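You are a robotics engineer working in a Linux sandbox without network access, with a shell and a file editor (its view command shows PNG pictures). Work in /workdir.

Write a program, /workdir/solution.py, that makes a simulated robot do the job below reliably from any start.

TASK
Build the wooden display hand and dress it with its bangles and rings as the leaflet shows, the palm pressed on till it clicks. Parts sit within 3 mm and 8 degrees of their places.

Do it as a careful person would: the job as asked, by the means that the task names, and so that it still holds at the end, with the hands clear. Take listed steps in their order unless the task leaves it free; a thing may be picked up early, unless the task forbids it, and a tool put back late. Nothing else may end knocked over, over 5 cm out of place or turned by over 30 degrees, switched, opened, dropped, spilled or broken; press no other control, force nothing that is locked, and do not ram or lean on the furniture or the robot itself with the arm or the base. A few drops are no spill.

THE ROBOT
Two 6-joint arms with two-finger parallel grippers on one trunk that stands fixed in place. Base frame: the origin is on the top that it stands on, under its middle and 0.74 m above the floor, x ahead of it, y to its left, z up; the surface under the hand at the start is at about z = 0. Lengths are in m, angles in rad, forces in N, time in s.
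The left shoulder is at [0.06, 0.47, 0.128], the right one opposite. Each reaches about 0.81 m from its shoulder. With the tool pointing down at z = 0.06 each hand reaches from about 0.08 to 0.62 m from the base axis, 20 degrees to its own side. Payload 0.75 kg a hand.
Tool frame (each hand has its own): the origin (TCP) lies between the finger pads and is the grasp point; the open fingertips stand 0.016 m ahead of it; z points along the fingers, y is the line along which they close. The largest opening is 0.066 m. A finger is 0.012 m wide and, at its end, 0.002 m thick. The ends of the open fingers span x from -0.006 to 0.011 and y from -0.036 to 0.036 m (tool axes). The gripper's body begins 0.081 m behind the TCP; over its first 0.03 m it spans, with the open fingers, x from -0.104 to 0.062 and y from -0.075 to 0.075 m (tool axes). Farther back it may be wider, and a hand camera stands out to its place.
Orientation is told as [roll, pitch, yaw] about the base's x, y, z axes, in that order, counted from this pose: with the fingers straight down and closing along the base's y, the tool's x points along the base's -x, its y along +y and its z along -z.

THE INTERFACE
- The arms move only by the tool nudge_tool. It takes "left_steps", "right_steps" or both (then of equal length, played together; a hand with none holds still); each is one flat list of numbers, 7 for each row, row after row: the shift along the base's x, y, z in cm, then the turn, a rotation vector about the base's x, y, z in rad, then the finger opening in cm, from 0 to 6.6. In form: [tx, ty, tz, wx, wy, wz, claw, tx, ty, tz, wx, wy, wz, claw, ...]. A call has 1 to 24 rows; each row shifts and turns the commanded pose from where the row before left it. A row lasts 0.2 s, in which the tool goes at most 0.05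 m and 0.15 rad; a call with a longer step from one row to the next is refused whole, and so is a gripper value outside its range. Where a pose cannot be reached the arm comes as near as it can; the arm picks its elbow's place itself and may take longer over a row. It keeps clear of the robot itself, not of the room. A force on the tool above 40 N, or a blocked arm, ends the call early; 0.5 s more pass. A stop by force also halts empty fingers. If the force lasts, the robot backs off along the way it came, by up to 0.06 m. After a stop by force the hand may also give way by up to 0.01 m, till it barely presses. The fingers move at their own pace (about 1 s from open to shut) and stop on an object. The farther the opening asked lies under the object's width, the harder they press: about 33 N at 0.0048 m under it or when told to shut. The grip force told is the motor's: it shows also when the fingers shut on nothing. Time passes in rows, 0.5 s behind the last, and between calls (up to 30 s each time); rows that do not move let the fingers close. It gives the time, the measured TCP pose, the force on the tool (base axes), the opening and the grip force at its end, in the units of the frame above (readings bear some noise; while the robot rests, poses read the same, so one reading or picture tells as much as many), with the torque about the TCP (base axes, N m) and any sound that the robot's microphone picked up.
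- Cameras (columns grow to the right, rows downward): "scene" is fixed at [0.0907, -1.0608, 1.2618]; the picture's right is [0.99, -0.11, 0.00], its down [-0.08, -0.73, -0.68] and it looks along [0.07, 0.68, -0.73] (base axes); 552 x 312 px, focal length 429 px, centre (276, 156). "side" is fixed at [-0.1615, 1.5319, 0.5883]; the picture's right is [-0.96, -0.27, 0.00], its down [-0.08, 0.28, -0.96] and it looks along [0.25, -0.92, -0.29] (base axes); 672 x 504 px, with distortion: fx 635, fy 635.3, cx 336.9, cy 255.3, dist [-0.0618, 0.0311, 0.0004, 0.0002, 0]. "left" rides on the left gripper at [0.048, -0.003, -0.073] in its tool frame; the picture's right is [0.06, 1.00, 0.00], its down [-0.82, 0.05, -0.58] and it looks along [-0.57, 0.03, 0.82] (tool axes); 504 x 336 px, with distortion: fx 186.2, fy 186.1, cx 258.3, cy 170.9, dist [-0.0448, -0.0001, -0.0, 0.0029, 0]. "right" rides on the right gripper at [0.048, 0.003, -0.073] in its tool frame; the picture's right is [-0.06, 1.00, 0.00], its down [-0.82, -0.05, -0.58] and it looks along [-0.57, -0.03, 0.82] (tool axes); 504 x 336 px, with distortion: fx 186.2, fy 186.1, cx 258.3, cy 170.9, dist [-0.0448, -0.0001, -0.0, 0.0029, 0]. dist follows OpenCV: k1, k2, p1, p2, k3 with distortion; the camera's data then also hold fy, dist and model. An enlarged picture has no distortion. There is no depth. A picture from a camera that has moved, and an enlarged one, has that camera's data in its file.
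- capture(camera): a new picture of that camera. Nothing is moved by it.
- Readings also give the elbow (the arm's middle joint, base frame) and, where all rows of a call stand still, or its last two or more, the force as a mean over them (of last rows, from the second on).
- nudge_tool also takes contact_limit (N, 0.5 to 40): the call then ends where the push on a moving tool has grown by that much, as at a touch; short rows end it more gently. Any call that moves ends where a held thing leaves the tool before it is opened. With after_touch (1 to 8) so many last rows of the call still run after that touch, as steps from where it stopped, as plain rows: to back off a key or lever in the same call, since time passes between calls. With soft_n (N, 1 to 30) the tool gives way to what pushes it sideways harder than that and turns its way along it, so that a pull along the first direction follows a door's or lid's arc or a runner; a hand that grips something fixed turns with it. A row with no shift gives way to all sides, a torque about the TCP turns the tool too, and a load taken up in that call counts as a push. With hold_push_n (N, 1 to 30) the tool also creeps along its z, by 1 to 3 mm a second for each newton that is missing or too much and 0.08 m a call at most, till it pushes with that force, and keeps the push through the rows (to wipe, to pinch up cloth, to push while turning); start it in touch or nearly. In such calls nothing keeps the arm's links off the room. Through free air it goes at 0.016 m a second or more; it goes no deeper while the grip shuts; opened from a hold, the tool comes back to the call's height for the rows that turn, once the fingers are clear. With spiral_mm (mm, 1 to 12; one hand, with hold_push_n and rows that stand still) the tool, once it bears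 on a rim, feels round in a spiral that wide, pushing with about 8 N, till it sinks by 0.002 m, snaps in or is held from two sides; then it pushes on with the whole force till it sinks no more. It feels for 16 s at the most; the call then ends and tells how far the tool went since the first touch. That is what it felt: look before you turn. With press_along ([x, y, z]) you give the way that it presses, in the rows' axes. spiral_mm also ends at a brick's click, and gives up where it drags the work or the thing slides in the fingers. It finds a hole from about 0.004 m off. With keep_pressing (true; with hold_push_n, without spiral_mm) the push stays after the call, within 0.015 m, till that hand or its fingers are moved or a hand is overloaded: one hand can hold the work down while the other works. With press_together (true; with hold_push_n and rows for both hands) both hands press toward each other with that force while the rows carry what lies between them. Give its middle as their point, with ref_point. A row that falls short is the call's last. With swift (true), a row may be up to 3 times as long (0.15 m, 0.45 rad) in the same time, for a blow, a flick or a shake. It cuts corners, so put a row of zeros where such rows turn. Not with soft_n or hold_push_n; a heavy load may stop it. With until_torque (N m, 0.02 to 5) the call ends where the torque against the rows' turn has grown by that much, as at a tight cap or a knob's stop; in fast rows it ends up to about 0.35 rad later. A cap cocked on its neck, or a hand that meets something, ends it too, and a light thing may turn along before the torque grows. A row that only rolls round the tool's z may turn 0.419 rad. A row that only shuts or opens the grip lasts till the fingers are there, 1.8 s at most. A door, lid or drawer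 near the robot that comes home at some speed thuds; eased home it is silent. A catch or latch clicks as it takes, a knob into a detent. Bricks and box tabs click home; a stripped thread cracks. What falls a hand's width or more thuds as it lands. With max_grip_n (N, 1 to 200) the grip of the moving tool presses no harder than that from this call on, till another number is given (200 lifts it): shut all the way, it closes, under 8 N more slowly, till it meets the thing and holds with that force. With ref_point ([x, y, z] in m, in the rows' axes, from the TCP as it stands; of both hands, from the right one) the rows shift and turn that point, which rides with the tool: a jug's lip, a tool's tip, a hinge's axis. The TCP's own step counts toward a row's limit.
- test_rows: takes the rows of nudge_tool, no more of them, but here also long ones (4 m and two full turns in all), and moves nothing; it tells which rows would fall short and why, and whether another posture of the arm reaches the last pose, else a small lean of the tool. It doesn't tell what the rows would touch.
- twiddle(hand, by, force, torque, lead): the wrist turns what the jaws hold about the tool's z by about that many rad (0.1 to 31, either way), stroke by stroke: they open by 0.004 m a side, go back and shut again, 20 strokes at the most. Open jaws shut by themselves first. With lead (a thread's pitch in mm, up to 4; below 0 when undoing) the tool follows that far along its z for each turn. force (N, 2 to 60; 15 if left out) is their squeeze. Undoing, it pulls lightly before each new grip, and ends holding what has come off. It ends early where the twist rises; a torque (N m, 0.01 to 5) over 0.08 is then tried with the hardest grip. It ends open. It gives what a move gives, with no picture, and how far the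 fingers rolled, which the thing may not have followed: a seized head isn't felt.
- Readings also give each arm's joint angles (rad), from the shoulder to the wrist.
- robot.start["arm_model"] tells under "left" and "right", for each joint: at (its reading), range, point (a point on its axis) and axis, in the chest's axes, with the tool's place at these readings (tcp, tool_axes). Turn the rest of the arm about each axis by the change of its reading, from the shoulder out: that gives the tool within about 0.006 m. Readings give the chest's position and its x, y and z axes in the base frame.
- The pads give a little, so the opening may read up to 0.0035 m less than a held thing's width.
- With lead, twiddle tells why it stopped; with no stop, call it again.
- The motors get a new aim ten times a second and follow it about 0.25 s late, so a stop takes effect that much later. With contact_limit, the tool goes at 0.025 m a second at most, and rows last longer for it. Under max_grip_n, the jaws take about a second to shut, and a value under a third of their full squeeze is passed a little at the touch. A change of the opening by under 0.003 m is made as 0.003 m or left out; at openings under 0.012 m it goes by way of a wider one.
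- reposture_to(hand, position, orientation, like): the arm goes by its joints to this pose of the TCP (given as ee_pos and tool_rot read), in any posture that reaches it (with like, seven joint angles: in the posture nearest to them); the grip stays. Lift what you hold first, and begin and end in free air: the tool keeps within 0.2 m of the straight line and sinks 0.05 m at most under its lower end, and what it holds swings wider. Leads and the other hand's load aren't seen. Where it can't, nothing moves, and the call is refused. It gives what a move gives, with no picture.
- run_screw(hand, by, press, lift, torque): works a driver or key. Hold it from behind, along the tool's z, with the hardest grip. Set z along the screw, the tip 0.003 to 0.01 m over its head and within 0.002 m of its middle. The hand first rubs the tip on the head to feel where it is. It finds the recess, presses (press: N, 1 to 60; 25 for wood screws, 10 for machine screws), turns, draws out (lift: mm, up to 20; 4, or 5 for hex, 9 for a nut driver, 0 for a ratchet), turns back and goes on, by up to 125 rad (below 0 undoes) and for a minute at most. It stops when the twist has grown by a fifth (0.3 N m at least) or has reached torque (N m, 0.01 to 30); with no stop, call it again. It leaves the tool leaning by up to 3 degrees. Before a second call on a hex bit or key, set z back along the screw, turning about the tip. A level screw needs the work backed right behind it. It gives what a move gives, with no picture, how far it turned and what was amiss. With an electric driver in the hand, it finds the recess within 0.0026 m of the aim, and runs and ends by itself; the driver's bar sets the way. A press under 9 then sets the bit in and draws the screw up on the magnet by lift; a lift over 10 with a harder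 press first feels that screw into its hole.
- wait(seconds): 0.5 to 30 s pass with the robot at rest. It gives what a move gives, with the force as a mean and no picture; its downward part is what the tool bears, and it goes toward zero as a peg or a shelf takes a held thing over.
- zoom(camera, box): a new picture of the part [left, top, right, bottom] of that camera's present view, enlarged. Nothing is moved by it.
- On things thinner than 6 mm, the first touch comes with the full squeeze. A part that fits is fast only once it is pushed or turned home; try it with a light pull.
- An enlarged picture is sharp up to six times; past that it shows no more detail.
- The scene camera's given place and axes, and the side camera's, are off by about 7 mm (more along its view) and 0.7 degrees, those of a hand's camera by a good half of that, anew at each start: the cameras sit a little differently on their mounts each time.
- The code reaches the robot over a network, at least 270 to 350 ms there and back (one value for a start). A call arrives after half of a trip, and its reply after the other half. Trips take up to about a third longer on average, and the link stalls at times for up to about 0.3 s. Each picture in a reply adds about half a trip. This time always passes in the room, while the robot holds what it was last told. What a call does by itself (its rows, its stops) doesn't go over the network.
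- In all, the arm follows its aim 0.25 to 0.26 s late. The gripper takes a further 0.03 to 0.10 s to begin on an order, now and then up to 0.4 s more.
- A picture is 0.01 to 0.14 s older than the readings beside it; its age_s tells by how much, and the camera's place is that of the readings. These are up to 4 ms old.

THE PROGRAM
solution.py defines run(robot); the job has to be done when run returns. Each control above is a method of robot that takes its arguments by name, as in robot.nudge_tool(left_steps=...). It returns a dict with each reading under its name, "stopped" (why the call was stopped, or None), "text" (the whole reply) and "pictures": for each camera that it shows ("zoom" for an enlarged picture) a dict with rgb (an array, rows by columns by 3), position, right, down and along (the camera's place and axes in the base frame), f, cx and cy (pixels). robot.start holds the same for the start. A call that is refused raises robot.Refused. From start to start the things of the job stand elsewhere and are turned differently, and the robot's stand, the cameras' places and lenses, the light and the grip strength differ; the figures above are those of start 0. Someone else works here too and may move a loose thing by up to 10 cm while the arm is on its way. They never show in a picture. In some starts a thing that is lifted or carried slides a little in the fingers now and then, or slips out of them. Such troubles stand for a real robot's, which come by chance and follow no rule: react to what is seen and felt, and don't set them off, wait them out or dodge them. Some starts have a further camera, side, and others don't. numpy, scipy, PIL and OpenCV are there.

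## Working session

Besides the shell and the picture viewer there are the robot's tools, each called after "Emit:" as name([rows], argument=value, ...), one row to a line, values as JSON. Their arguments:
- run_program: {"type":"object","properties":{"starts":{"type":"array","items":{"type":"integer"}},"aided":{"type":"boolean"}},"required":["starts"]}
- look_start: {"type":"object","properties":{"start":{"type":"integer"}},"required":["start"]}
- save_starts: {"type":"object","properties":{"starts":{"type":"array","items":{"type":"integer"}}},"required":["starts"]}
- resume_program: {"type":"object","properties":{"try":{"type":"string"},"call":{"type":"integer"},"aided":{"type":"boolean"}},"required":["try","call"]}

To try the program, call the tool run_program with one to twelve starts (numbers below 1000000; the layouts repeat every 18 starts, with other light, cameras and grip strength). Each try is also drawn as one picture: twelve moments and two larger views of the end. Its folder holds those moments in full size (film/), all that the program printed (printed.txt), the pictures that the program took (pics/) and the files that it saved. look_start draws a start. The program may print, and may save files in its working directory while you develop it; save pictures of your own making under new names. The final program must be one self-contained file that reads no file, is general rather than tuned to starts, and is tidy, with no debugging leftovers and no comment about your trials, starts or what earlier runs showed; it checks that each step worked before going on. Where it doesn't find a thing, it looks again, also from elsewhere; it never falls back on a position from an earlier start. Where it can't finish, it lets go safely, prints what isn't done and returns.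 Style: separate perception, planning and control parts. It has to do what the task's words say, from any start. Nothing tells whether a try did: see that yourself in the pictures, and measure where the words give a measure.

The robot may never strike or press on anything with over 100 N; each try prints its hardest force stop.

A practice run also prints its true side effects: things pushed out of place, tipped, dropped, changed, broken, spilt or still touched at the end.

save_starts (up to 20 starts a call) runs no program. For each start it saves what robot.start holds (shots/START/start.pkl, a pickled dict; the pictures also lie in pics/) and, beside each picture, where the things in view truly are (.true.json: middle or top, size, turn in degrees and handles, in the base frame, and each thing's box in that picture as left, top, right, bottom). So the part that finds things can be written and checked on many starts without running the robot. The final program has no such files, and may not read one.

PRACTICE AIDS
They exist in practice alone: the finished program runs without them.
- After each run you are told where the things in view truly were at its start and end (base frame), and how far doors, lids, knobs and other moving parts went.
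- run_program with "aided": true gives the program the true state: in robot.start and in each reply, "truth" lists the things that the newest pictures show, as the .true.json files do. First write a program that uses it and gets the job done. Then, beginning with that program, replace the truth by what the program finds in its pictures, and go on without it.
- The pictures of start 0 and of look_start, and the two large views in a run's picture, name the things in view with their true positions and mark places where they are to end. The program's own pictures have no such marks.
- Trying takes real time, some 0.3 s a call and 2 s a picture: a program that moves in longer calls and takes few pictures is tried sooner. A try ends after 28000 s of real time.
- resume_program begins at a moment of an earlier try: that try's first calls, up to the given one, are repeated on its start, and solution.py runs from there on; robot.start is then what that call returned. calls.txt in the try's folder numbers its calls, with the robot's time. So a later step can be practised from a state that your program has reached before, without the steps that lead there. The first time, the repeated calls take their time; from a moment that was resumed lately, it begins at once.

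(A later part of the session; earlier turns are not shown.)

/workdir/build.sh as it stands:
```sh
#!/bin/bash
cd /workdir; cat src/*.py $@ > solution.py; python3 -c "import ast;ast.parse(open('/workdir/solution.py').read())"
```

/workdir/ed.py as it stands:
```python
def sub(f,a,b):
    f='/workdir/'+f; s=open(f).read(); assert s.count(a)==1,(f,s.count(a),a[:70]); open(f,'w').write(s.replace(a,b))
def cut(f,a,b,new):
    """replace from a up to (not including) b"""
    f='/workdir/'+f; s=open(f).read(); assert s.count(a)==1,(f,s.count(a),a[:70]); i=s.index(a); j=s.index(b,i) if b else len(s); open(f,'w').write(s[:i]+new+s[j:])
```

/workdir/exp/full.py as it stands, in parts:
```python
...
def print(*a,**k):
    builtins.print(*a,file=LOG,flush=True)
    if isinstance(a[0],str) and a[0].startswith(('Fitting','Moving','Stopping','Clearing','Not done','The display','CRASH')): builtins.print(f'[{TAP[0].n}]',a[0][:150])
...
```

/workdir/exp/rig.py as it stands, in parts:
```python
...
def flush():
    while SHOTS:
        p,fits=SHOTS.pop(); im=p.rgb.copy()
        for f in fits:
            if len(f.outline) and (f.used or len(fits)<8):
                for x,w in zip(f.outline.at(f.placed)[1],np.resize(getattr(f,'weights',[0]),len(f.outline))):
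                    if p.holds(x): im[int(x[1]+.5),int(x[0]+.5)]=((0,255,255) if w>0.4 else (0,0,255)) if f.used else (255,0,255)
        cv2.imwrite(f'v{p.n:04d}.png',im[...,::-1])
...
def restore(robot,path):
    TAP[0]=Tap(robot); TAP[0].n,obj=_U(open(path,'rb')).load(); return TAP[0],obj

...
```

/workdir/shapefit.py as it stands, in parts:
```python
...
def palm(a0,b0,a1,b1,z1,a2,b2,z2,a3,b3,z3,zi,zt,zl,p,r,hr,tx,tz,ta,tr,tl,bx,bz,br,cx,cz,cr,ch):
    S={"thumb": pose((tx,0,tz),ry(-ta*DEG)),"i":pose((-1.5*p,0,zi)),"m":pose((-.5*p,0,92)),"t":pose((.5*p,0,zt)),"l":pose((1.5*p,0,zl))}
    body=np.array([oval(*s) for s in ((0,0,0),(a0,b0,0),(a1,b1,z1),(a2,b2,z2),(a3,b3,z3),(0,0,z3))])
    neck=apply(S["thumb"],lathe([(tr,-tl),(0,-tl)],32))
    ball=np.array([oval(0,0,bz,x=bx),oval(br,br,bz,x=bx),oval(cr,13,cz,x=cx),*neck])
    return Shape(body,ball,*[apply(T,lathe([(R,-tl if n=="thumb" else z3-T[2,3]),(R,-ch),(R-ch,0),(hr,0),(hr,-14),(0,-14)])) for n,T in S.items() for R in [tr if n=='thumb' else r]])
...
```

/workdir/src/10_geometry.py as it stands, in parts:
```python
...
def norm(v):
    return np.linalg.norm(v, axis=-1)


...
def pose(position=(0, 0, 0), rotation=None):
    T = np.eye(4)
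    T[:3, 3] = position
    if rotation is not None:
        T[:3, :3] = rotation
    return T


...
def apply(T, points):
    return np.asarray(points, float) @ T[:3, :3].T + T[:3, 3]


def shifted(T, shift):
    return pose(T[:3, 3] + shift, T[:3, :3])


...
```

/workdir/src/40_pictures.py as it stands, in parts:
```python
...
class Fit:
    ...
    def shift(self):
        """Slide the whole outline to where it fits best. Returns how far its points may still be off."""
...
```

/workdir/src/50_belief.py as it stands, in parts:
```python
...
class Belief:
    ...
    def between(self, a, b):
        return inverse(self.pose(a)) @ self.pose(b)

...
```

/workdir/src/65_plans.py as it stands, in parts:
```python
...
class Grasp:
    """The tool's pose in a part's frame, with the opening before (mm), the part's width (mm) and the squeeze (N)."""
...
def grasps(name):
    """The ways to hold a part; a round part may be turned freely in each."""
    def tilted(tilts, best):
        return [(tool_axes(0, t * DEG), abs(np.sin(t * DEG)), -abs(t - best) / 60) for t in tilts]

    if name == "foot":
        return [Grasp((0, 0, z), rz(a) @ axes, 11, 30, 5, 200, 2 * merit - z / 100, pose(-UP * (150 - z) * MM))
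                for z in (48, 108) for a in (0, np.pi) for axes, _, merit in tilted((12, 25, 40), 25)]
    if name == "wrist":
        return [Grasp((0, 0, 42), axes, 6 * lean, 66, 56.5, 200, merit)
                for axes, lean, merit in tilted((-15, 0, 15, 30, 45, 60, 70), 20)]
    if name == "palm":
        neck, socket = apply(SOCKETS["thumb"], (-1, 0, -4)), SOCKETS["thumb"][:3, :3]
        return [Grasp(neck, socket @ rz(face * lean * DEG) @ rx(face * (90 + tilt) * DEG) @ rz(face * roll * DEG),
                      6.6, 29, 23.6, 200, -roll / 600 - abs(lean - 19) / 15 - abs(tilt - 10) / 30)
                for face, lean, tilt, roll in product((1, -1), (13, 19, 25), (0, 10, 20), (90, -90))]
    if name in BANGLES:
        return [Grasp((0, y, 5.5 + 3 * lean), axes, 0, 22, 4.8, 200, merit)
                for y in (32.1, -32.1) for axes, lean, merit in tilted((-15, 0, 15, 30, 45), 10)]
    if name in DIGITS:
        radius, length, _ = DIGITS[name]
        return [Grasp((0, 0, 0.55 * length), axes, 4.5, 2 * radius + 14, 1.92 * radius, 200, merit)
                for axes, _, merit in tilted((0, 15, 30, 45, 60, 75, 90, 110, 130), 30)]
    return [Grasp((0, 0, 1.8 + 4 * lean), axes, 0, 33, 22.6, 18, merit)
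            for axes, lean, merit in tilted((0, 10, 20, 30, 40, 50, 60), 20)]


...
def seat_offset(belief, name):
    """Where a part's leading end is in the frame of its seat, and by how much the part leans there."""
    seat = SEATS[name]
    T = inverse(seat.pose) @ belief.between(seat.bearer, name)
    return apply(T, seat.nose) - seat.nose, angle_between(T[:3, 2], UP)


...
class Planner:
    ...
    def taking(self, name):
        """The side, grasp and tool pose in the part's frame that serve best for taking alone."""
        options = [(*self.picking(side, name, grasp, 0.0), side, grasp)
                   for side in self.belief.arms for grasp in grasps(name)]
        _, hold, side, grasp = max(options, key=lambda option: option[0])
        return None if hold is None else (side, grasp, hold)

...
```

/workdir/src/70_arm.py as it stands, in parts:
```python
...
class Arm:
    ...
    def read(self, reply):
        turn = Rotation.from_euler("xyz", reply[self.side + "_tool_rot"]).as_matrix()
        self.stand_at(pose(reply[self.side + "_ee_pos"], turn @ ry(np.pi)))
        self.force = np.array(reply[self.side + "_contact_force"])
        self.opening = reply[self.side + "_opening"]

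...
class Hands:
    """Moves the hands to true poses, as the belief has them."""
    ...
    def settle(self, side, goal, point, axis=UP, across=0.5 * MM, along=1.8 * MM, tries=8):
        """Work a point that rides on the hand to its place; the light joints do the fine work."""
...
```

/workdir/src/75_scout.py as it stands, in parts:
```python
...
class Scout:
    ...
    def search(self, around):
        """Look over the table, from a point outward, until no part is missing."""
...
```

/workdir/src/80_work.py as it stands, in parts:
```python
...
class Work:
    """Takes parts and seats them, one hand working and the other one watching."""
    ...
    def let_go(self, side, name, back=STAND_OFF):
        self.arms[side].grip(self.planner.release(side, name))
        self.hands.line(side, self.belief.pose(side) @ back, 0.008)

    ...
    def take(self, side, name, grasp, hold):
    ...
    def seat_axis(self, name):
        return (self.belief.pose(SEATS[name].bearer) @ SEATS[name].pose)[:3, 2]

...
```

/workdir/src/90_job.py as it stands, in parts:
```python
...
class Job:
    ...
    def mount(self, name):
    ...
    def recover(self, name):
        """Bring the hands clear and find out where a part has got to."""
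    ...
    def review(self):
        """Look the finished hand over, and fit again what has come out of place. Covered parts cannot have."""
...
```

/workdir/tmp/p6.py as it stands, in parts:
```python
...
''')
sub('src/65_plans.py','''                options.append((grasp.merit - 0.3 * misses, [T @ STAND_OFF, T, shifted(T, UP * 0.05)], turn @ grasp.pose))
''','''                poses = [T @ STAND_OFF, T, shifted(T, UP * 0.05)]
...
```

```bash
cd /workdir; cat > t30.py <<'E'
import glob,re,numpy as np
rows=[]
for f in sorted(glob.glob('runs/0[23]*/log.txt')):
    if int(f[5:8])<25: continue
    last=None; F=None
    for l in open(f):
        if 'OFFSET' in l: last=l
        if 'lower.line' in l: F=l
        if 'fit.let_go.grip' in l and last:
            m=re.search(r'OFFSET (.*) before .* now \[(.*)\] tilt (\S+)',last)
            rows.append((m[1],float(m[3]),m[2],f[5:-8],l.split()[0]))
for grp in (('thumb',),('index','middle','third','little'),('gold ring','silver ring','blue ring'),('palm',),('wrist',)):
    r=sorted([x for x in rows if x[0] in grp],key=lambda x:-x[1]); t=np.array([x[1] for x in r])
    print(grp[0],len(t),np.percentile(t,[50,75,90,95]).round(1))
    for x in r[:7 if len(grp)>1 else 3]: print('   ',x)
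print([x for x in rows if x[3]=='026_start130' and x[0]=='little'])
E
python3 t30.py
```

```text
thumb 31 [1.6 3.4 6.5 7.2]
    ('thumb', 7.8, ' 3.8 -1.4  0. ', '032_start161', '[307]')
    ('thumb', 7.5, ' 2.8 -1.4 -0.7', '026_start125', '[423]')
    ('thumb', 6.8, ' 1.7  3.2 -0.4', '029_start126', '[321]')
index 124 [0.5 1.1 3.2 4.4]
    ('little', 7.5, '0.7 7.5 0.1', '032_start2001', '[476]')
    ('little', 6.9, '-1.2  5.5  0. ', '029_start134', '[484]')
    ('little', 6.4, ' 2.4  4.7 -0.2', '029_start126', '[463]')
    ('little', 5.7, ' 1.6  3.8 -0.5', '032_start158', '[483]')
    ('little', 5.0, ' 1.7  4.8 -0.1', '026_start125', '[560]')
    ('third', 4.8, '1.2 8.2 0.6', '026_start124', '[448]')
    ('little', 4.4, '0.4 0.2 0. ', '026_start134', '[429]')
gold ring 101 [1.3 2.1 3.5 4.4]
    ('blue ring', 10.9, ' 1.9 -0.7 -7. ', '026_start122', '[620]')
    ('silver ring', 7.6, '-0.1 -0.2  9.2', '029_start130', '[663]')
    ('silver ring', 7.1, ' 1.3 -0.7  5.5', '029_start130', '[572]')
    ('silver ring', 4.8, ' 0.3 -0.9  1.5', '032_start148', '[568]')
    ('gold ring', 4.6, ' 3.3 -1.6 -2.2', '029_start126', '[520]')
    ('gold ring', 4.4, ' 1.7 -1.2  0.2', '029_start130', '[532]')
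    ('silver ring', 4.1, '0.4 0.  0.7', '026_start127', '[605]')
palm 31 [1.  1.3 2.3 2.5]
    ('palm', 3.2, '2.  3.  3.7', '032_start161', '[256]')
    ('palm', 2.5, ' 1.3 -1.2  1.6', '025_start118', '[291]')
    ('palm', 2.5, '1.9 2.9 2. ', '032_start7006', '[310]')
wrist 34 [0.3 0.4 0.4 0.5]
    ('wrist', 1.6, '-0.7  0.5  1.4', '026_start125', '[133]')
    ('wrist', 0.6, '-0.1 -0.6  1. ', '025_start110', '[108]')
    ('wrist', 0.4, '-1.  -0.4  0.7', '025_start115', '[121]')
[('little', 3.7, ' 0.  -0.1 -0.2', '026_start130', '[488]')]
```

```bash
cd /workdir && cat lg.sh; ./lg.sh runs/032_start2001 463 478 | cut -c1-175; echo; ./lg.sh runs/032_start161 296 309 'OFFSET|rows' | cut -c1-175; echo; ./lg.sh runs/026_start130 478 489 'OFFSET|rows' | cut -c1-175;  echo; ./lg.sh runs/032_start158 473 484 'OFFSET|rows' | cut -c1-175
```

```text
#!/bin/bash
awk -v a=$2 -v b=$3 'match($0,/\[[0-9]+\]/){n=substr($0,RSTART+1,RLENGTH-2)+0} n>=a&&n<=b' /workdir/runs/$1/log.txt | grep -E "${4:-.}" | cut -c1-135


awk: fatal: cannot open file `/workdir/runs/runs/032_start2001/log.txt' for reading: No such file or directory
awk: fatal: cannot open file `/workdir/runs/runs/032_start161/log.txt' for reading: No such file or directory
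awk: fatal: cannot open file `/workdir/runs/runs/026_start130/log.txt' for reading: No such file or directory
awk: fatal: cannot open file `/workdir/runs/runs/032_start158/log.txt' for reading: No such file or directory
```

```bash
cd /workdir && cat src/55_eyes.py src/20_kinematics.py
```

```text
# ======================================================================================
# Perception: following the known things
# ======================================================================================

LEAST_SUPPORT = {"leaflet": 0.96, "case": 0.86, **dict.fromkeys(BANGLES, 0.68)}


class Eyes:
    """Takes pictures and keeps the belief in step with them."""

    def __init__(self, robot, arms, belief):
        self.robot, self.arms, self.belief = robot, arms, belief
        self.lenses, self.mounts = {}, {}
        for side, arm in arms.items():
            data = robot.start["pictures"][side]
            self.lenses[side] = data
            self.mounts[side] = inverse(arm.pose) @ camera_pose(data)
            belief.put(side + " camera", side, self.mounts[side], spread(3.5, 0.35))
            belief.put(side + " jaws", side, np.eye(4), spread(0.2, 0.1))

    def picture(self, side, points=None, margin=0.02):
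        """A picture of a hand's camera, enlarged around the points if any are given."""
        lens = self.lenses[side]
        if points is None:
            data = self.robot.capture(camera=side)["pictures"][side]
        else:
            size = np.array(lens["rgb"].shape[1::-1], float)
            seen = apply(inverse(self.belief.pose(side + " camera")), points)
            depth = np.maximum(seen[:, 2:], 0.03)
            rays = np.clip(seen[:, :2] / depth, -2, 2)
            pixels = rays * (1 + lens["dist"][0] * norm(rays)[:, None] ** 2) * lens["f"] + (lens["cx"], lens["cy"])
            pad = margin * lens["f"] / depth
            low, high = np.maximum((pixels - pad).min(0), 0), np.minimum((pixels + pad).max(0), size)
            half = size * np.clip(((high - low) / size).max(), 1 / 5, 0.95) / 2
            middle = np.clip((low + high) / 2, half, size - half)
            box = [round(float(x), 1) for x in (*(middle - half), *(middle + half))]
            data = self.robot.zoom(camera=side, box=box)["pictures"]["zoom"]
        arm, camera, mount = self.arms[side], camera_pose(data), self.mounts[side]
        self.mounts[side] = stepped(mount, 0.15 * step_between(mount, inverse(arm.pose) @ camera))
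        arm.stand_at(camera @ inverse(self.mounts[side]))
        self.belief.age()
        return Picture(data, side + " camera")

    def in_view(self, camera, but=()):
        """All shapes that may hide something, with their poses in the camera."""
        view = inverse(self.belief.pose(camera))
        shapes = [(KIT[name].shape, view @ self.belief.pose(name)) for name in self.belief.things() if name not in but]
        for side, arm in self.arms.items():
            hand = view @ self.belief.pose(side)
            shapes.append((jaws_shape(arm.opening, (72, 65, 52, 0)), hand))
            if camera != side + " camera":
                shapes.append((GRIPPER_BODY, hand))
        return shapes

    def fit(self, picture, name):
        camera = picture.camera
        return Fit(picture, KIT[name].shape, self.belief.between(camera, name), self.belief.doubt(camera, name),
                   self.in_view(camera, [name]))

    def track(self, picture, name):
        """Fit a thing where it is believed, or else where it shows clearly better if it has been moved or has slid."""
        belief, fit = self.belief, self.fit(picture, name)
        if fit.share < 0.3 or fit.support > 0.93 and fit.surprise < 4:
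            return fit
        cov, parent = belief.cov.copy(), belief.parents[name]
        if parent in self.arms:
            belief.loosen(name, spread(3, 5), TIP)
        else:
            belief.loosen(name, spread((1, 1, 0.4), 2) if parent else spread((12, 12, 0.3), (0.2, 0.2, 8)))
        moved = self.fit(picture, name)
        better = moved.score > 1.1 * fit.score or fit.surprise > 4
        if better and moved.support > LEAST_SUPPORT.get(name, 0.85):
            return moved
        belief.cov = cov
        return fit

    def accept(self, name, fit, least):
        seen = fit.support >= least and (fit.share >= 0.15 or len(fit.outline) > 40) and fit.surprise < 7
        if seen:
            self.belief.absorb(name, fit)
        return seen

    def confirm(self, picture, name, least=0.55):
        """Whether the picture shows the thing about where it is believed; if so the belief is sharpened."""
        return self.accept(name, self.track(picture, name), least)

    def follow_stand(self, picture, name):
        """Find a thing and all that it rests on again; they may have given a little."""
        stand = [*self.belief.bearers(name), name]
        self.belief.loosen(stand[0], spread((0.3, 0.3, 0.05), (0.03, 0.03, 0.15)))
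        self.belief.loosen(name, spread((0.15, 0.15, 0.03), 0.1))
        return [self.confirm(picture, thing) for thing in stand][-1]

    def look(self, side, name, margin=0.02, least=0.55):
        """Whether a close picture shows the thing about where it is believed."""
        picture = self.picture(side, apply(self.belief.pose(name), KIT[name].skin), margin)
        return self.confirm(picture, name, least)

    def find_jaws(self, picture, side):
        """Learn how a camera stands to a hand from the jaws in its view."""
        name, camera = side + " jaws", picture.camera
        fit = Fit(picture, jaws_shape(self.arms[side].opening, (42, 0)), self.belief.between(camera, name),
                  self.belief.doubt(camera, name))
        if fit.support > 0.88:
            self.belief.absorb(name, fit)
        return fit.support > 0.88


# ======================================================================================
# Kinematics
# ======================================================================================


class Kinematics:
    """One arm: waist, shoulder, elbow, forearm roll, wrist bend, tool roll."""

    def __init__(self, model, chest):
        used = [0, 1, 3, 4, 5, 6]
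        points = np.array(model["point"])[used]
        mirror = np.sign(model["axis"][0][2])
        self.shoulder = points[1] + chest
        upper = points[2] - points[1]
        at = np.array(model["at"])[used] * (mirror, 1, 1, mirror, 1, mirror)
        self.upper = norm(upper)
        self.fore = norm(points[4] - points[2])
        self.hand = norm(np.array(model["tcp"]) - points[4])
        self.crank = np.arctan2(upper @ rz(at[0])[:, 0], upper[2]) - at[1]
        self.low, self.high = np.array(model["range"])[used].T + np.array([[0.06], [-0.06]])
        self.low[2] = self.crank + 0.25
        self.low[4] = 0.2

    def chain(self, q):
        """Tool pose, a point on each joint's axis, and the axes."""
        waist = rz(q[0])
        elbow = self.shoulder + waist @ ry(q[1] + self.crank)[:, 2] * self.upper
        forearm = waist @ ry(q[1] + q[2]) @ rz(q[3])
        wrist = elbow + forearm[:, 2] * self.fore
        tool = forearm @ ry(q[4]) @ rz(q[5])
        points = np.array([self.shoulder, self.shoulder, elbow, wrist, wrist, wrist])
        axes = np.array([UP, waist[:, 1], waist[:, 1], forearm[:, 2], forearm[:, 1], tool[:, 2]])
        return pose(wrist + tool[:, 2] * self.hand, tool), points, axes

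    def forward(self, q):
        return self.chain(q)[0]

    def jacobian(self, q):
        T, points, axes = self.chain(q)
        return np.hstack([np.cross(axes, T[:3, 3] - points), axes]).T

    def burden(self, q, pull=(0, 0, 0)):
        """About the torque on each joint from the arm's weight and from the force that the hand pulls with."""
        T, points, axes = self.chain(q)
        forces = ((8 * UP, points[1:3].mean(0), 2), (7.5 * UP, points[2:4].mean(0), 4),
                  (6.5 * UP, points[3] + T[:3, 2] * 0.075, 6), (pull, T[:3, 3], 6))
        return sum((np.cross(force, at - points) * axes).sum(1) * (np.arange(6) < n) for force, at, n in forces)

    def solve(self, T):
        """Joint angles for a tool pose, whatever the joints' ranges."""
        reach = T[:3, 3] - T[:3, 2] * self.hand - self.shoulder
        a, b, d = self.upper, self.fore, norm(reach)
        bend = np.arccos(np.clip((d * d - a * a - b * b) / (2 * a * b), -1, 1))
        lean = np.arctan2(norm(reach[:2]), reach[2]) - np.arctan2(b * np.sin(bend), a + b * np.cos(bend))
        waist = heading(reach)
        W = (rz(waist) @ ry(lean + bend)).T @ T[:3, :3]
        return np.array([waist, lean - self.crank, bend + self.crank, np.arctan2(W[1, 2], W[0, 2]),
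                         np.arccos(np.clip(W[2, 2], -1, 1)), np.arctan2(W[2, 1], -W[2, 0])])

    def margin(self, q):
        """How far the joints are inside their ranges, and the wrist is from the waist's axis."""
        out = self.upper * np.sin(q[1] + self.crank) + self.fore * np.sin(q[1] + q[2])
        return min((q - self.low).min(), (self.high - q).min(), 8 * (out - 0.085))
```

```bash
cd /workdir && ./lg.sh 032_start2001 469 477 ; echo; ./lg.sh 032_start161 299 308 'OFFSET|rows'; echo; ./lg.sh 026_start130 480 489 'OFFSET|rows';  echo; ./lg.sh 032_start158 475 484 'OFFSET|rows'; echo; ./lg.sh 029_start134 476 485 'OFFSET|rows'; echo; ./lg.sh 026_start124 440 449 'OFFSET|rows'
```

```text
    [469] l foot: NO sup 1.00 sh 0.11 sur 0.7 d [ 0.4  0.4 -0.1] -> [148.5  82.2  -0.9] [   0.2    0.1 -166.4]
    [469] l palm: ok sup 0.78 sh 0.53 sur 0.6 d [-0.2  0.1 -0.2] -> [-0.3  0.3 96. ] [ 0.4  0.1 -2.2]
    [469] l little: ok sup 0.74 sh 0.94 sur 2.0 d [-1.5 -2.4  0.2] -> [17.7  0.1 35.2] [151.2 -62.8 -40. ]
  [470] 792s l fit.thread.wiggle rows 17 F [-2.  -3.7  5.9] lead [ -3 -13 -18  10   6  -2] op 12.4
    [471] r palm: ok sup 0.97 sh 0.21 sur 0.2 d [0.  0.1 0. ] -> [-0.2  0.2 96.1] [ 0.4  0.1 -2.2]
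    [471] r little: ok sup 0.88 sh 0.59 sur 0.7 d [ 0.2 -0.2 -0.1] -> [17.8  0.  35.2] [150.1 -64.3 -40.4]
    [472] l foot: NO sup 1.00 sh 0.08 sur 0.8 d [ 0.6  0.3 -0.1] -> [148.5  82.   -0.9] [   0.2    0.1 -166.4]
    [472] l palm: ok sup 0.65 sh 0.44 sur 1.3 d [-0.1 -0.4 -0.2] -> [-0.3  0.2 96.1] [ 0.5  0.2 -2.3]
    [472] l little: ok sup 0.77 sh 0.84 sur 1.3 d [ 0.1 -0.4  0.3] -> [18.1  0.3 34.9] [149.2 -65.  -40.1]
    [471] r little: ok sup 0.90 sh 0.61 sur 0.4 d [-0.  0.  0.] -> [18.1  0.3 34.9] [149.2 -65.1 -40. ]
  OFFSET little before [-0.5  0.   2.9] now [-0.2  0.1  2.9] tilt 3.5 entry 13
  [473] 796s l fit.lower.line rows 5 F [ -0.3 -11.3   3.8] lead [ -8 -35  -7  10   2  -2] op 12.4
    [474] r palm: ok sup 0.98 sh 0.19 sur 0.5 d [-0.   0.1  0. ] -> [-0.3  0.2 96.1] [ 0.4  0.2 -2.3]
    [474] MOVED little
    [474] r little: ok sup 0.88 sh 0.59 sur 1.5 d [ 3.   4.1 -0.4] -> [17.5 -4.5 35.8] [152.2 -71.4 -43.5]
    [475] l foot: NO sup 0.00 sh 0.07 sur 0.0 d [0. 0. 0.] -> [148.3  82.1  -0.9] [   0.2    0.1 -166.6]
    [475] l palm: ok sup 0.56 sh 0.44 sur 0.8 d [-0.5  0.2 -0.1] -> [-0.3  0.2 96.1] [ 0.4  0.2 -2.2]
    [475] l little: NO sup 0.50 sh 0.79 sur 2.3 d [-0.6 -1.3  0.9] -> [17.3 -4.6 36.1] [152.2 -71.4 -43.4]
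    [474] r little: ok sup 0.80 sh 0.62 sur 0.6 d [0.3 0.5 0. ] -> [17.1 -5.1 36.1] [152.4 -72.1 -43.6]
  OFFSET little before [-0.2  0.5  0.4] now [0.7 7.5 0.1] tilt 7.5 entry 13
  [476] 799s l fit.let_go.grip rows 1 F [ 0.5  0.2 -0.2] lead [ -7 -33 -10   8   4   0] op 44.3
  [477] 802s l fit.let_go.line rows 8 F [ 2.2 10.5 -5.3] lead [ -5   1 -32   8  17   7] op 44.3

  OFFSET thumb before [-0.3 -0.1 11.8] now [-0.8 -0.3 11.6] tilt 0.9 entry 13
  [301] 503s l fit.thread.wiggle rows 17 F [ 2.6 -6.8  6.8] lead [  2 -13  -9   8  -6  -2] op 17.3
  OFFSET thumb before [-1.7  1.   1.6] now [ 0.3 -0.2  1.4] tilt 4.5 entry 13
  [304] 507s l fit.lower.line rows 6 F [ 10.5 -13.6   4.9] lead [ -7 -41   4   3 -12  -5] op 17.3
  OFFSET thumb before [0.1 0.2 0.8] now [ 3.8 -1.4  0. ] tilt 7.8 entry 13
  [307] 510s l fit.let_go.grip rows 1 F [ 10.  -11.5   3. ] lead [ -6 -38  -2   4  -6  -2] op 49.3
  [308] 512s l fit.let_go.line rows 8 F [-0.9  1.2 -6.2] lead [ -7 -38 -22   5   4  -3] op 49.3

  OFFSET little before [-0.2 -0.4  8. ] now [ 1.  -0.1  7.7] tilt 5.1 entry 13
  [482] 747s l fit.lower.line rows 6 F [ 2.1 -4.9  5.9] lead [  4 -27   4 -12  -4  19] op 12.4/33
  OFFSET little before [-0.2 -0.4  0. ] now [4.5 0.1 1.1] tilt 1.9 entry 13
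  [485] 751s l fit.lower.line rows 7 F [-6.  14.5  1. ] lead [  0   3  -8 -12  -8  12] op 12.4/33
  OFFSET little before [1.7 0.  1. ] now [ 0.  -0.1 -0.2] tilt 3.7 entry 13
  [488] 754s l fit.let_go.grip rows 1 F [-1.6  4.3  0.6] lead [  0 -10  -5 -12  -8  14] op 20.5/0
  [489] 756s l fit.let_go.line rows 8 F [ 0.9 -1.6 -5.4] lead [  7 -31 -10 -14  -4  13] op 20.5/0

  [475] 758s l thread.dip.settle rows 2 F [-0.5 -1.1  3.3] lead [ 3  1 -4  3 -5  8] op 12.6
  [476] 759s l thread.dip.settle rows 2 F [0.1 0.5 2.7] lead [ 2 -2 -2  7 -4  6] op 12.6
  [477] 761s l fit.thread.dip rows 5 F [-1.4  3.4  2.8] lead [ 3  5 -9  3  2  7] op 12.6
  OFFSET little before [-0.6  0.5  7.7] now [0.6 0.2 7.4] tilt 2.8 entry 13
  [480] 764s l fit.lower.line rows 4 F [ -1.7 -11.    3.5] lead [  0 -28   0   7  -5   0] op 12.6
  OFFSET little before [-0.   0.3  0.9] now [ 1.6  3.8 -0.5] tilt 5.7 entry 13
  [483] 767s l fit.let_go.grip rows 1 F [ 0.8 -8.4  1.6] lead [  0 -27  -1   3  -5   4] op 44.5
  [484] 770s l fit.let_go.line rows 8 F [ 0.6 -2.2 -6.2] lead [ -1 -32 -18   0   2   5] op 44.5

  OFFSET little before [-1.2  0.4 13.1] now [-0.8  0.2 12.8] tilt 0.7 entry 13
  [478] 745s l fit.thread.wiggle rows 17 F [ 0.   3.7 -0.2] lead [ 11 -13 -22 -26  16  15] op 12.4
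  OFFSET little before [-0.6 -0.   3.4] now [0.9 0.  3.2] tilt 2.8 entry 13
  [481] 749s l fit.lower.line rows 6 F [ 4.1 -8.8  3.4] lead [  6 -38 -13 -13  10  10] op 12.4
  OFFSET little before [ 0.  -0.2  0.1] now [-1.2  5.5  0. ] tilt 6.9 entry 13
  [484] 751s l fit.let_go.grip rows 1 F [ 4.1 -9.6  2.2] lead [  8 -38 -17 -24  13  18] op 44.4
  [485] 754s l fit.let_go.line rows 8 F [ 0.8 -1.3 -5.5] lead [  9 -35 -33 -21  19  20] op 44.4

  [440] 690s l thread.dip.settle rows 2 F [ 2.4 -7.1 -0.2] lead [ -2 -44  -3   2   0   2] op 14.2/33
  [441] 692s l thread.dip.settle rows 2 F [ 2.2 -5.5  7. ] lead [-1 -7 -3 -1 -4  3] op 14.2/33
  [442] 693s l fit.thread.dip rows 5 F [ 2.  -3.3  6.4] lead [ 0 -2 -8 -3 -1  6] op 14.2/33
  OFFSET third before [0.1 0.1 8.8] now [-0.2  0.2  9.1] tilt 1.5 entry 13
  [445] 697s l fit.lower.line rows 5 F [-1.8  4.   6.1] lead [ 5  5 -7 -3  6  7] op 14.2/33
  OFFSET third before [-1.1  0.7  1.3] now [1.2 8.2 0.6] tilt 4.8 entry 13
  [448] 699s l fit.let_go.grip rows 1 F [-6.6 15.4 -5.6] lead [  4  -8 -10  -3  -4   9] op 22.1/0
  [449] 702s l fit.let_go.line rows 8 F [-0.6  1.7 -7.5] lead [ -1 -45 -19   2   6   3] op 22.1/0
```

```bash
cd /workdir && ls runs/032_start2001/state*; cat > exp/cock.py <<'E'
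STATE='/workdir/runs/032_start2001/state478.pkl'
MODE=['old']; HOLD=[None]; NOTE=[]
_lower=Work.lower; _thread=Work.thread; _let=Work.let_go; _wig=Hands.wiggle
def digits():
    r=TAP[0].truth; palm=[x for x in r if "palm" in x["name"]][0]; u=rz(palm["yaw"]*DEG)[:,0]
    t=[x for x in r if any(k in x["name"] for k in ("finger","thumb")) and x["centre"][2]>0.15]
    return dict(zip(DIGITS,sorted(t,key=lambda x:u@x["centre"])))
def _th(self,side,name,at,axes):
    HOLD[0]=self.belief.between(name,side); _thread(self,side,name,at,axes)
def _w(self,*a): NOTE.append('wig'); _wig(self,*a)
def _lo(self,side,name,at):
    B=self.belief; axis=self.seat_axis(name)
    def goal(h):
        here=B.pose(side); return shifted(here,apply(at(h)@B.between(side,name)@HOLD[0],TIP)-apply(here,TIP))
    def off():
        d=(goal(0)-B.pose(side))[:3,3]; return d-axis*(d@axis)
    def true():
        TAP[0].capture(camera='scene'); d=digits(); return d[name]['tilt']-(29 if name=='thumb' else 0) if len(d)==5 else -9
    NOTE.append(f'in {norm(off())/MM:.1f}/{true()}')
    if MODE[0]=='old': _lower(self,side,name,at)
    else:
        _lower(self,side,name,goal)
    NOTE.append(f'low {norm(off())/MM:.1f}/{true()} vis {seat_offset(B,name)[1]/DEG:.1f}')
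    if MODE[0]=='new':
        n=TAP[0].n; self.hands.settle(side,shifted(B.pose(side),off()),TIP,axis,0.6*MM,5*MM,3)
        if TAP[0].n>n: NOTE.append(f'set{TAP[0].n-n} {norm(off())/MM:.1f}/{true()}')
def _lg(self,side,name,*a):
    d=digits(); _let(self,side,name,*a); TAP[0].capture(camera='scene'); e=digits()
    NOTE.append('spin %d'%max(abs((e[k]['yaw']-d[k]['yaw']+180)%360-180) for k in d if k!=name) if len(d)==len(e)==5 else f'n {len(d)} {len(e)}')
Work.lower=_lo; Work.thread=_th; Work.let_go=_lg; Hands.wiggle=_w
def run(robot):
    tap,job=restore(robot,STATE); job.troubles=(Trouble,robot.Refused); w=job.work
    try:
        for k in range(30):
            name=('little','third','thumb','little','index')[k//2%5]; MODE[0]=('new','old')[k%2]; NOTE.clear()
            try:
                side,grasp,hold=w.planner.taking(name); w.take(side,name,grasp,hold)
                w.hands.shift(side,w.seat_axis(name)*0.045,0.004,free=False)
            except job.troubles as t: NOTE.append(str(t)[:40]); job.recover(name)
            job.pushes[name]=0; job.mount(name)
            builtins.print(name[:3],side[0],MODE[0],*NOTE)
            if any(n.startswith('n ') for n in NOTE): job.done=['palm',*DIGITS]; job.review()
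    except Exception as e: builtins.print(traceback.format_exc()[-600:])
    flush()
E
./build.sh exp/rig.py exp/full.py exp/cock.py
```

```text
runs/032_start2001/state139.pkl
runs/032_start2001/state171.pkl
runs/032_start2001/state203.pkl
runs/032_start2001/state239.pkl
runs/032_start2001/state287.pkl
runs/032_start2001/state333.pkl
runs/032_start2001/state367.pkl
runs/032_start2001/state409.pkl
runs/032_start2001/state443.pkl
runs/032_start2001/state478.pkl
runs/032_start2001/state517.pkl
runs/032_start2001/state551.pkl
runs/032_start2001/state80.pkl
```

Emit:
resume_program(try="032_start2001", call=478, aided=true)

```text
start 2001: the program ran to its end; ended at 2570 s after 1195 calls; force stops 0; side effects: none; picture: runs/042_start2001/film.png
truly, at the start (base frame, m): display foot middle [0.137, 0.081, 0.06], turned -85.0 degrees; wooden wrist middle [0.009, -0.197, 0.038], turned -32.0 degrees; resin bangle middle [0.122, -0.268, 0.008], turned 136.0 degrees; resin bangle middle [0.294, 0.079, 0.008], turned 52.0 degrees; resin bangle middle [0.248, -0.265, 0.008], turned -51.0 degrees; wooden thumb middle [0.0, 0.23, 0.032], turned 144.0 degrees; medium wooden finger middle [0.325, 0.372, 0.049], turned -119.0 degrees; long wooden finger middle [0.284, 0.297, 0.056], turned -119.0 degrees; medium wooden finger middle [0.243, 0.221, 0.049], turned -119.0 degrees; short wooden finger middle [0.305, 0.334, 0.041], turned -119.0 degrees; band ring middle [0.232, 0.325, 0.023], turned -119.0 degrees; band ring middle [0.199, 0.264, 0.023], turned -119.0 degrees; band ring middle [0.266, 0.386, 0.023], turned -119.0 degrees; wooden palm middle [0.14, -0.067, 0.015], turned 163.0 degrees; peg board middle [0.255, 0.313, 0.012], turned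 -119.0 degrees; leaflet middle [0.501, 0.254, 0.133], turned -99.0 degrees
truly, at the end (base frame, m): display foot middle [0.147, 0.081, 0.06], turned -165.0 degrees; wooden wrist middle [0.148, 0.081, 0.058], turned -40.0 degrees; resin bangle middle [0.148, 0.083, 0.028], turned 48.0 degrees; resin bangle middle [0.148, 0.082, 0.043], turned -33.0 degrees; resin bangle middle [0.147, 0.081, 0.058], turned -111.0 degrees; wooden thumb middle [0.227, 0.053, 0.01], turned 151.0 degrees; medium wooden finger middle [0.181, 0.088, 0.211], turned -82.0 degrees; long wooden finger middle [0.159, 0.084, 0.221], turned -55.0 degrees; medium wooden finger middle [0.102, -0.084, 0.008], turned 16.0 degrees; short wooden finger middle [0.114, 0.075, 0.2], turned 64.0 degrees; band ring middle [0.232, 0.326, 0.023], turned -119.0 degrees; band ring middle [0.198, 0.264, 0.023], turned -118.0 degrees; band ring middle [0.265, 0.387, 0.023], turned -119.0 degrees; wooden palm middle [0.161, 0.084, 0.141], turned -168.0 degrees; peg board middle [0.254, 0.314, 0.012], turned -118.0 degrees; leaflet middle [0.501, 0.254, 0.133], turned -99.0 degrees
 in 1.3/-3 low 0.4/-4 vis 3.8 spin 0
lit l new in 0.3/1 low 1.5/1 vis 0.9 set3 1.0/0 spin 0
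lit l old in 0.9/1 low 2.7/3 vis 0.3 spin 0
ind l new in 2.9/3 low 1.9/2 vis 2.5 set3 0.9/1 spin 0
ind l old in 2.5/3 low 0.6/1 vis 0.2 spin 0
lit r new in 0.7/2 low 0.6/2 vis 2.2 n 5 4 in 1.7/3 low 0.7/1 vis 1.1 set2 0.3/1 spin 0
lit l old in 1.9/3 low 1.3/3 vis 1.0 spin 0
thi l new the third is not where it was
thi l old wig in 1.8/1 low 1.9/1 vis 5.0 spin 0
thu l new in 2.5/-1 low 0.6/-3 vis 9.1 spin 0
thu l old wig in 2.9/-1 low 1.9/-8 vis 1.0 spin 0
lit r new in 1.6/3 low 0.5/2 vis 2.5 spin 0
lit l old wig in 1.8/9 low 1.1/3 vis 2.4 spin 0
ind l new in 2.2/3 low 1.3/2 vis 2.2 set3 0.5/1 spin 0
ind l old in 1.9/3 low 0.7/2 vis 0.6 spin 0
lit l new in 0.9/1 low 1.3/1 vis 6.4 set3 1.2/1 spin 0
lit l old in 2.1/2 low 3.8/4 vis 3.9 spin 62
thi l new in 1.5/1 low 1.5/1 vis 0.4 set3 1.3/0 spin 0
thi l old in 1.3/1 low 0.3/0 vis 0.5 spin 0
thu l new wig in 5.3/-1 low 0.8/-4 vis 7.7 set1 0.5/-4 spin 0
thu l old in 1.1/-3 low 0.3/-5 vis 0.7 spin 0
lit l new wig in 4.6/8 low 2.6/5 vis 4.9 set3 0.6/2 n 5 3
[1640] Fitting the thumb: no hand can take the thumb and seat it.
[1643] Fitting the thumb: no hand can take the thumb and seat it.
[1646] Fitting the thumb: no hand can take the thumb and seat it.
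[1649] Fitting the thumb: no hand can take the thumb and seat it.
[1652] Fitting the thumb: no hand can take the thumb and seat it.
[1655] Fitting the thumb: no hand can take the thumb and seat it.
[1658] Fitting the thumb: no hand can take the thumb and seat it.
[1661] Fitting the thumb: no hand can take the thumb and seat it.
[1664] Fitting the thumb: no hand can take the thumb and seat it.
[1667] Fitting the thumb: no hand can take the thumb and seat it.
[1670] Fitting the thumb: no hand can take the thumb and seat it.
[1673] Fitting the thumb: no hand can take the thumb and seat it.
ne 2578, in run
    if any(n.startswith('n ') for n in NOTE): job.done=['palm',*DIGITS]; job.review()
                                                                         ~~~~~~~~~~^^
  File "solution.py", line 2375, in review
    self.mount(name)
    ~~~~~~~~~~^^^^^^
  File "solution.py", line 2519, in _m
    print('=====',name); save(self); _mount(self,name); o=seat_offset(self.belief,name)
                                     ~~~~~~^^^^^^^^^^^
  File "solution.py", line 2297, in mount
    raise Trouble(f"the {name} could not be fitted")
<run_path>.Trouble: the thumb could not be fitted
```

```bash
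cd /workdir; cat > exp/probe.py <<'E'
import numpy as np
PLAN=[4.5]*20+[-11]*20+[0]*12
def run(robot):
    side,mate="left","right"; z0=robot.start[side+"_ee_pos"][2]
    def go(c,d=np.zeros(6),n=1,**o):
        return robot.nudge_tool(**{side+"_steps":[*map(float,np.array(d)/n),c]*n},**o)
    def see():
        r=robot.capture(camera=mate)["truth"]
        palm=[x for x in r if "palm" in x["name"]][0]; u=np.radians(palm["yaw"]); u=np.array([np.cos(u),np.sin(u),0])
        t=[x for x in r if any(k in x["name"] for k in ("finger","thumb")) and x["centre"][2]>0.15]
        return sorted(t,key=lambda x:-u@x["centre"])
    def spin(a,b): return max(abs((y["yaw"]-x["yaw"]+180)%360-180) for x,y in zip(a[1:],b[1:]))
    go(1.6); see(); go(1.9); see(); go(2.4); see(); r=go(4.44); home=np.array(see()[0]["centre"])
    for i,dz in enumerate(PLAN):
        if i%20==0: print("\nHEIGHT",dz)
        for _ in range(5):
            e=z0*1e3+dz-r[side+"_ee_pos"][2]*1e3
            if abs(e)<0.9: break
            r=go(4.44,(0,0,e/10,0,0,0))
        g=np.random.default_rng(i%20)
        d=np.r_[g.normal(0,.25,2),g.uniform(.6,.9) if i%4==3 else -g.uniform(.5,1.0),g.normal(0,.04,2),0]
        r=go(0,max_grip_n=200); z=(r[side+"_ee_pos"][2]-z0)*1e3; op=r[side+"_opening"]*1e3
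        if i%20==0: robot.zoom(camera=mate,box=[230,85,320,145]); print("opening",op)
        go(0,d,3); a=see(); r=go(4.44); b=see()
        print(f'{z:.0f} t{a[0]["tilt"]} s{spin(a,b):.0f}'+(f' n{len(b)}' if len(b)<len(a) else ''),end="; ")
        if "short" not in b[0]["name"] or r["stopped"]: break
        now=np.array(b[0]["centre"]); shift=(now-home)*(100,100,0); home=now
        r=go(4.44,np.r_[shift,0,0,0]-d,2)
E
cp exp/probe.py solution.py
```

```text
(no output)
```

Emit:
resume_program(try="033_start237", call=461, aided=true)

```text
start 237: the program ran to its end; ended at 1215 s after 424 calls; force stops 0; side effects: none; picture: runs/043_start237/film.png
truly, at the start (base frame, m): display foot middle [0.137, 0.081, 0.06], turned -85.0 degrees; wooden wrist middle [0.009, -0.197, 0.038], turned -32.0 degrees; resin bangle middle [0.122, -0.268, 0.008], turned 136.0 degrees; resin bangle middle [0.294, 0.079, 0.008], turned 52.0 degrees; resin bangle middle [0.248, -0.265, 0.008], turned -51.0 degrees; wooden thumb middle [0.0, 0.23, 0.032], turned 144.0 degrees; medium wooden finger middle [0.325, 0.372, 0.049], turned -119.0 degrees; long wooden finger middle [0.284, 0.297, 0.056], turned -119.0 degrees; medium wooden finger middle [0.243, 0.221, 0.049], turned -119.0 degrees; short wooden finger middle [0.305, 0.334, 0.041], turned -119.0 degrees; band ring middle [0.232, 0.325, 0.023], turned -119.0 degrees; band ring middle [0.199, 0.264, 0.023], turned -119.0 degrees; band ring middle [0.266, 0.386, 0.023], turned -119.0 degrees; wooden palm middle [0.14, -0.067, 0.015], turned 163.0 degrees; peg board middle [0.255, 0.313, 0.012], turned -119.0 degrees; leaflet middle [0.501, 0.254, 0.133], turned -99.0 degrees
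truly, at the end (base frame, m): display foot middle [-0.019, 0.218, 0.06], turned 172.0 degrees; wooden wrist middle [-0.02, 0.218, 0.058], turned -16.0 degrees; resin bangle middle [-0.022, 0.218, 0.028], turned -131.0 degrees; resin bangle middle [-0.022, 0.217, 0.043], turned 84.0 degrees; resin bangle middle [-0.022, 0.217, 0.058], turned 39.0 degrees; wooden thumb middle [0.366, -0.011, 0.01], turned -129.0 degrees; medium wooden finger middle [0.015, 0.213, 0.211], turned -109.0 degrees; long wooden finger middle [0.208, 0.242, 0.014], turned 137.0 degrees; medium wooden finger middle [0.056, -0.152, 0.008], turned 5.0 degrees; short wooden finger middle [-0.054, 0.215, 0.201], turned 72.0 degrees; band ring middle [0.232, 0.326, 0.023], turned -119.0 degrees; band ring middle [0.198, 0.264, 0.023], turned -119.0 degrees; band ring middle [0.265, 0.387, 0.023], turned -119.0 degrees; wooden palm middle [-0.005, 0.216, 0.141], turned 172.0 degrees; peg board middle [0.254, 0.314, 0.012], turned -119.0 degrees

HEIGHT 4.5
opening 12.4
6 t2 s0; 5 t3 s0; 4 t3 s0; 4 t3 s0; 4 t2 s0; 6 t2 s0; 5 t4 s0; 3 t3 s0; 5 t2 s0; 6 t2 s0; 4 t2 s0; 5 t3 s0; 5 t4 s0; 4 t2 s0; 6 t2 s0; 3 t3 s0; 5 t3 s0; 6 t3 s0; 3 t1 s0; 5 t3 s0; 
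HEIGHT -11
opening 12.6
-12 t3 s0; -8 t3 s0; -13 t4 s0; -10 t3 s32 n3; -11 t2 s0; -10 t5 s0; -10 t4 s0; -12 t4 s0; -10 t3 s0; -9 t3 s5; -11 t2 s0; -9 t4 s2; -11 t1 s0; -11 t0 s0; -11 t3 s4; -10 t3 s7; -11 t0 s6; -7 t1 s14; -13 t1 s27; -4 t0 s1; 
HEIGHT 0
opening 8.6
2 t0 s0; 6 t0 s12; 3 t1 s18; 4 t0 s0; 3 t2 s14; 8 t0 s9; 4 t1 s2; 4 t0 s1; 1 t0 s6; 7 t0 s8; 2 t2 s11; 7 t0 s15;
```

```bash
cd /workdir; python3 - <<'E'
from ed import *
import inspect; print(inspect.signature(sub))
s=open('src/65_plans.py').read()
old='''        radius, length, _ = DIGITS[name]
        return [Grasp((0, 0, 0.55 * length), axes, 4.5, 2 * radius + 14, 1.92 * radius, 200, merit)
'''
new='''        radius, length, _ = DIGITS[name]
        height = 0.55 * length if name == "thumb" else max(0.55 * length, 32.5)
        return [Grasp((0, 0, height), axes, 4.5, 2 * radius + 14, 1.92 * radius, 200, merit)
'''
assert old in s; open('src/65_plans.py','w').write(s.replace(old,new))
s=open('exp/cock.py').read()
s=s.replace("name=('little','third','thumb','little','index')[k//2%5]; MODE[0]=('new','old')[k%2]","name='little' if k<22 else 'thumb'; MODE[0]='old'")
open('exp/cock.py','w').write(s)
E
./build.sh exp/rig.py exp/full.py exp/cock.py
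```

```text
(f, a, b)
```

Emit:
resume_program(try="032_start2001", call=478, aided=true)

```text
start 2001: the program ran to its end; ended at 2362 s after 1100 calls; force stops 0; side effects: none; picture: runs/044_start2001/film.png
truly, at the start (base frame, m): display foot middle [0.137, 0.081, 0.06], turned -85.0 degrees; wooden wrist middle [0.009, -0.197, 0.038], turned -32.0 degrees; resin bangle middle [0.122, -0.268, 0.008], turned 136.0 degrees; resin bangle middle [0.294, 0.079, 0.008], turned 52.0 degrees; resin bangle middle [0.248, -0.265, 0.008], turned -51.0 degrees; wooden thumb middle [0.0, 0.23, 0.032], turned 144.0 degrees; medium wooden finger middle [0.325, 0.372, 0.049], turned -119.0 degrees; long wooden finger middle [0.284, 0.297, 0.056], turned -119.0 degrees; medium wooden finger middle [0.243, 0.221, 0.049], turned -119.0 degrees; short wooden finger middle [0.305, 0.334, 0.041], turned -119.0 degrees; band ring middle [0.232, 0.325, 0.023], turned -119.0 degrees; band ring middle [0.199, 0.264, 0.023], turned -119.0 degrees; band ring middle [0.266, 0.386, 0.023], turned -119.0 degrees; wooden palm middle [0.14, -0.067, 0.015], turned 163.0 degrees; peg board middle [0.255, 0.313, 0.012], turned -119.0 degrees; leaflet middle [0.501, 0.254, 0.133], turned -99.0 degrees
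truly, at the end (base frame, m): display foot middle [0.147, 0.081, 0.06], turned -165.0 degrees; wooden wrist middle [0.147, 0.081, 0.058], turned -39.0 degrees; resin bangle middle [0.147, 0.082, 0.028], turned 48.0 degrees; resin bangle middle [0.148, 0.081, 0.043], turned -33.0 degrees; resin bangle middle [0.148, 0.082, 0.058], turned -111.0 degrees; wooden thumb middle [0.218, 0.096, 0.172], turned -81.0 degrees; medium wooden finger middle [0.18, 0.087, 0.211], turned -140.0 degrees; long wooden finger middle [0.158, 0.083, 0.221], turned -47.0 degrees; medium wooden finger middle [0.135, 0.078, 0.211], turned -38.0 degrees; short wooden finger middle [0.113, 0.073, 0.2], turned -22.0 degrees; band ring middle [0.232, 0.326, 0.023], turned -119.0 degrees; band ring middle [0.198, 0.264, 0.023], turned -118.0 degrees; band ring middle [0.265, 0.387, 0.023], turned -119.0 degrees; wooden palm middle [0.16, 0.083, 0.141], turned -168.0 degrees; peg board middle [0.254, 0.314, 0.012], turned -118.0 degrees; leaflet middle [0.501, 0.254, 0.133], turned -99.0 degrees
lit l old in 0.6/1 low 1.0/1 vis 1.1 spin 0
lit l old wig in 4.8/7 low 0.2/1 vis 0.5 spin 0
lit l old in 1.6/2 low 0.5/1 vis 0.2 spin 0
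lit l old wig in 3.4/4 low 0.3/1 vis 0.6 spin 0
lit l old in 1.9/2 low 0.7/1 vis 0.4 spin 0
lit r old in 1.2/2 low 0.5/1 vis 1.3 spin 0
lit l old in 2.5/3 low 0.9/1 vis 0.4 spin 0
lit r old in 1.6/2 low 0.5/1 vis 0.9 spin 0
lit l old in 1.7/2 low 0.3/1 vis 2.9 spin 0
lit r old in 1.5/2 low 1.1/1 vis 0.7 spin 0
lit l old wig in 2.7/4 low 0.1/1 vis 2.7 spin 0
lit r old in 1.1/2 low 0.3/1 vis 1.3 spin 0
lit l old in 1.0/1 low 1.6/0 vis 0.4 spin 0
lit l old wig in 2.1/2 low 0.6/1 vis 0.9 spin 0
lit l old wig in 1.2/1 low 0.3/0 vis 0.3 spin 0
lit l old in 2.2/3 low 0.2/1 vis 0.4 spin 0
lit l old in 1.7/2 low 0.4/1 vis 1.3 spin 0
lit r old wig wig in 1.9/3 low 0.0/1 vis 0.2 spin 0
lit l old wig in 1.8/2 low 0.6/1 vis 0.9 spin 0
lit l old in 0.7/1 low 0.7/0 vis 0.6 spin 0
lit l old in 0.9/1 low 0.1/0 vis 0.2 spin 0
lit l old in 1.6/2 low 0.5/1 vis 1.4 spin 0
thu l old wig in 5.3/1 low 0.1/-5 vis 0.7 spin 0
thu l old wig in 4.3/0 low 1.1/-5 vis 0.6 spin 0
thu l old in 2.1/-2 low 0.2/-5 vis 0.2 spin 0
thu l old wig in 3.2/-1 low 0.1/-5 vis 0.9 spin 0
thu l old wig in 3.2/-1 low 0.3/-4 vis 0.2 spin 0
thu l old wig in 2.1/-2 low 0.8/-5 vis 0.5 spin 0
thu l old wig in 3.6/-2 low 0.4/-5 vis 1.9 spin 0
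thu l old wig in 1.6/-4 low 0.5/-5 vis 0.5 spin 0
```

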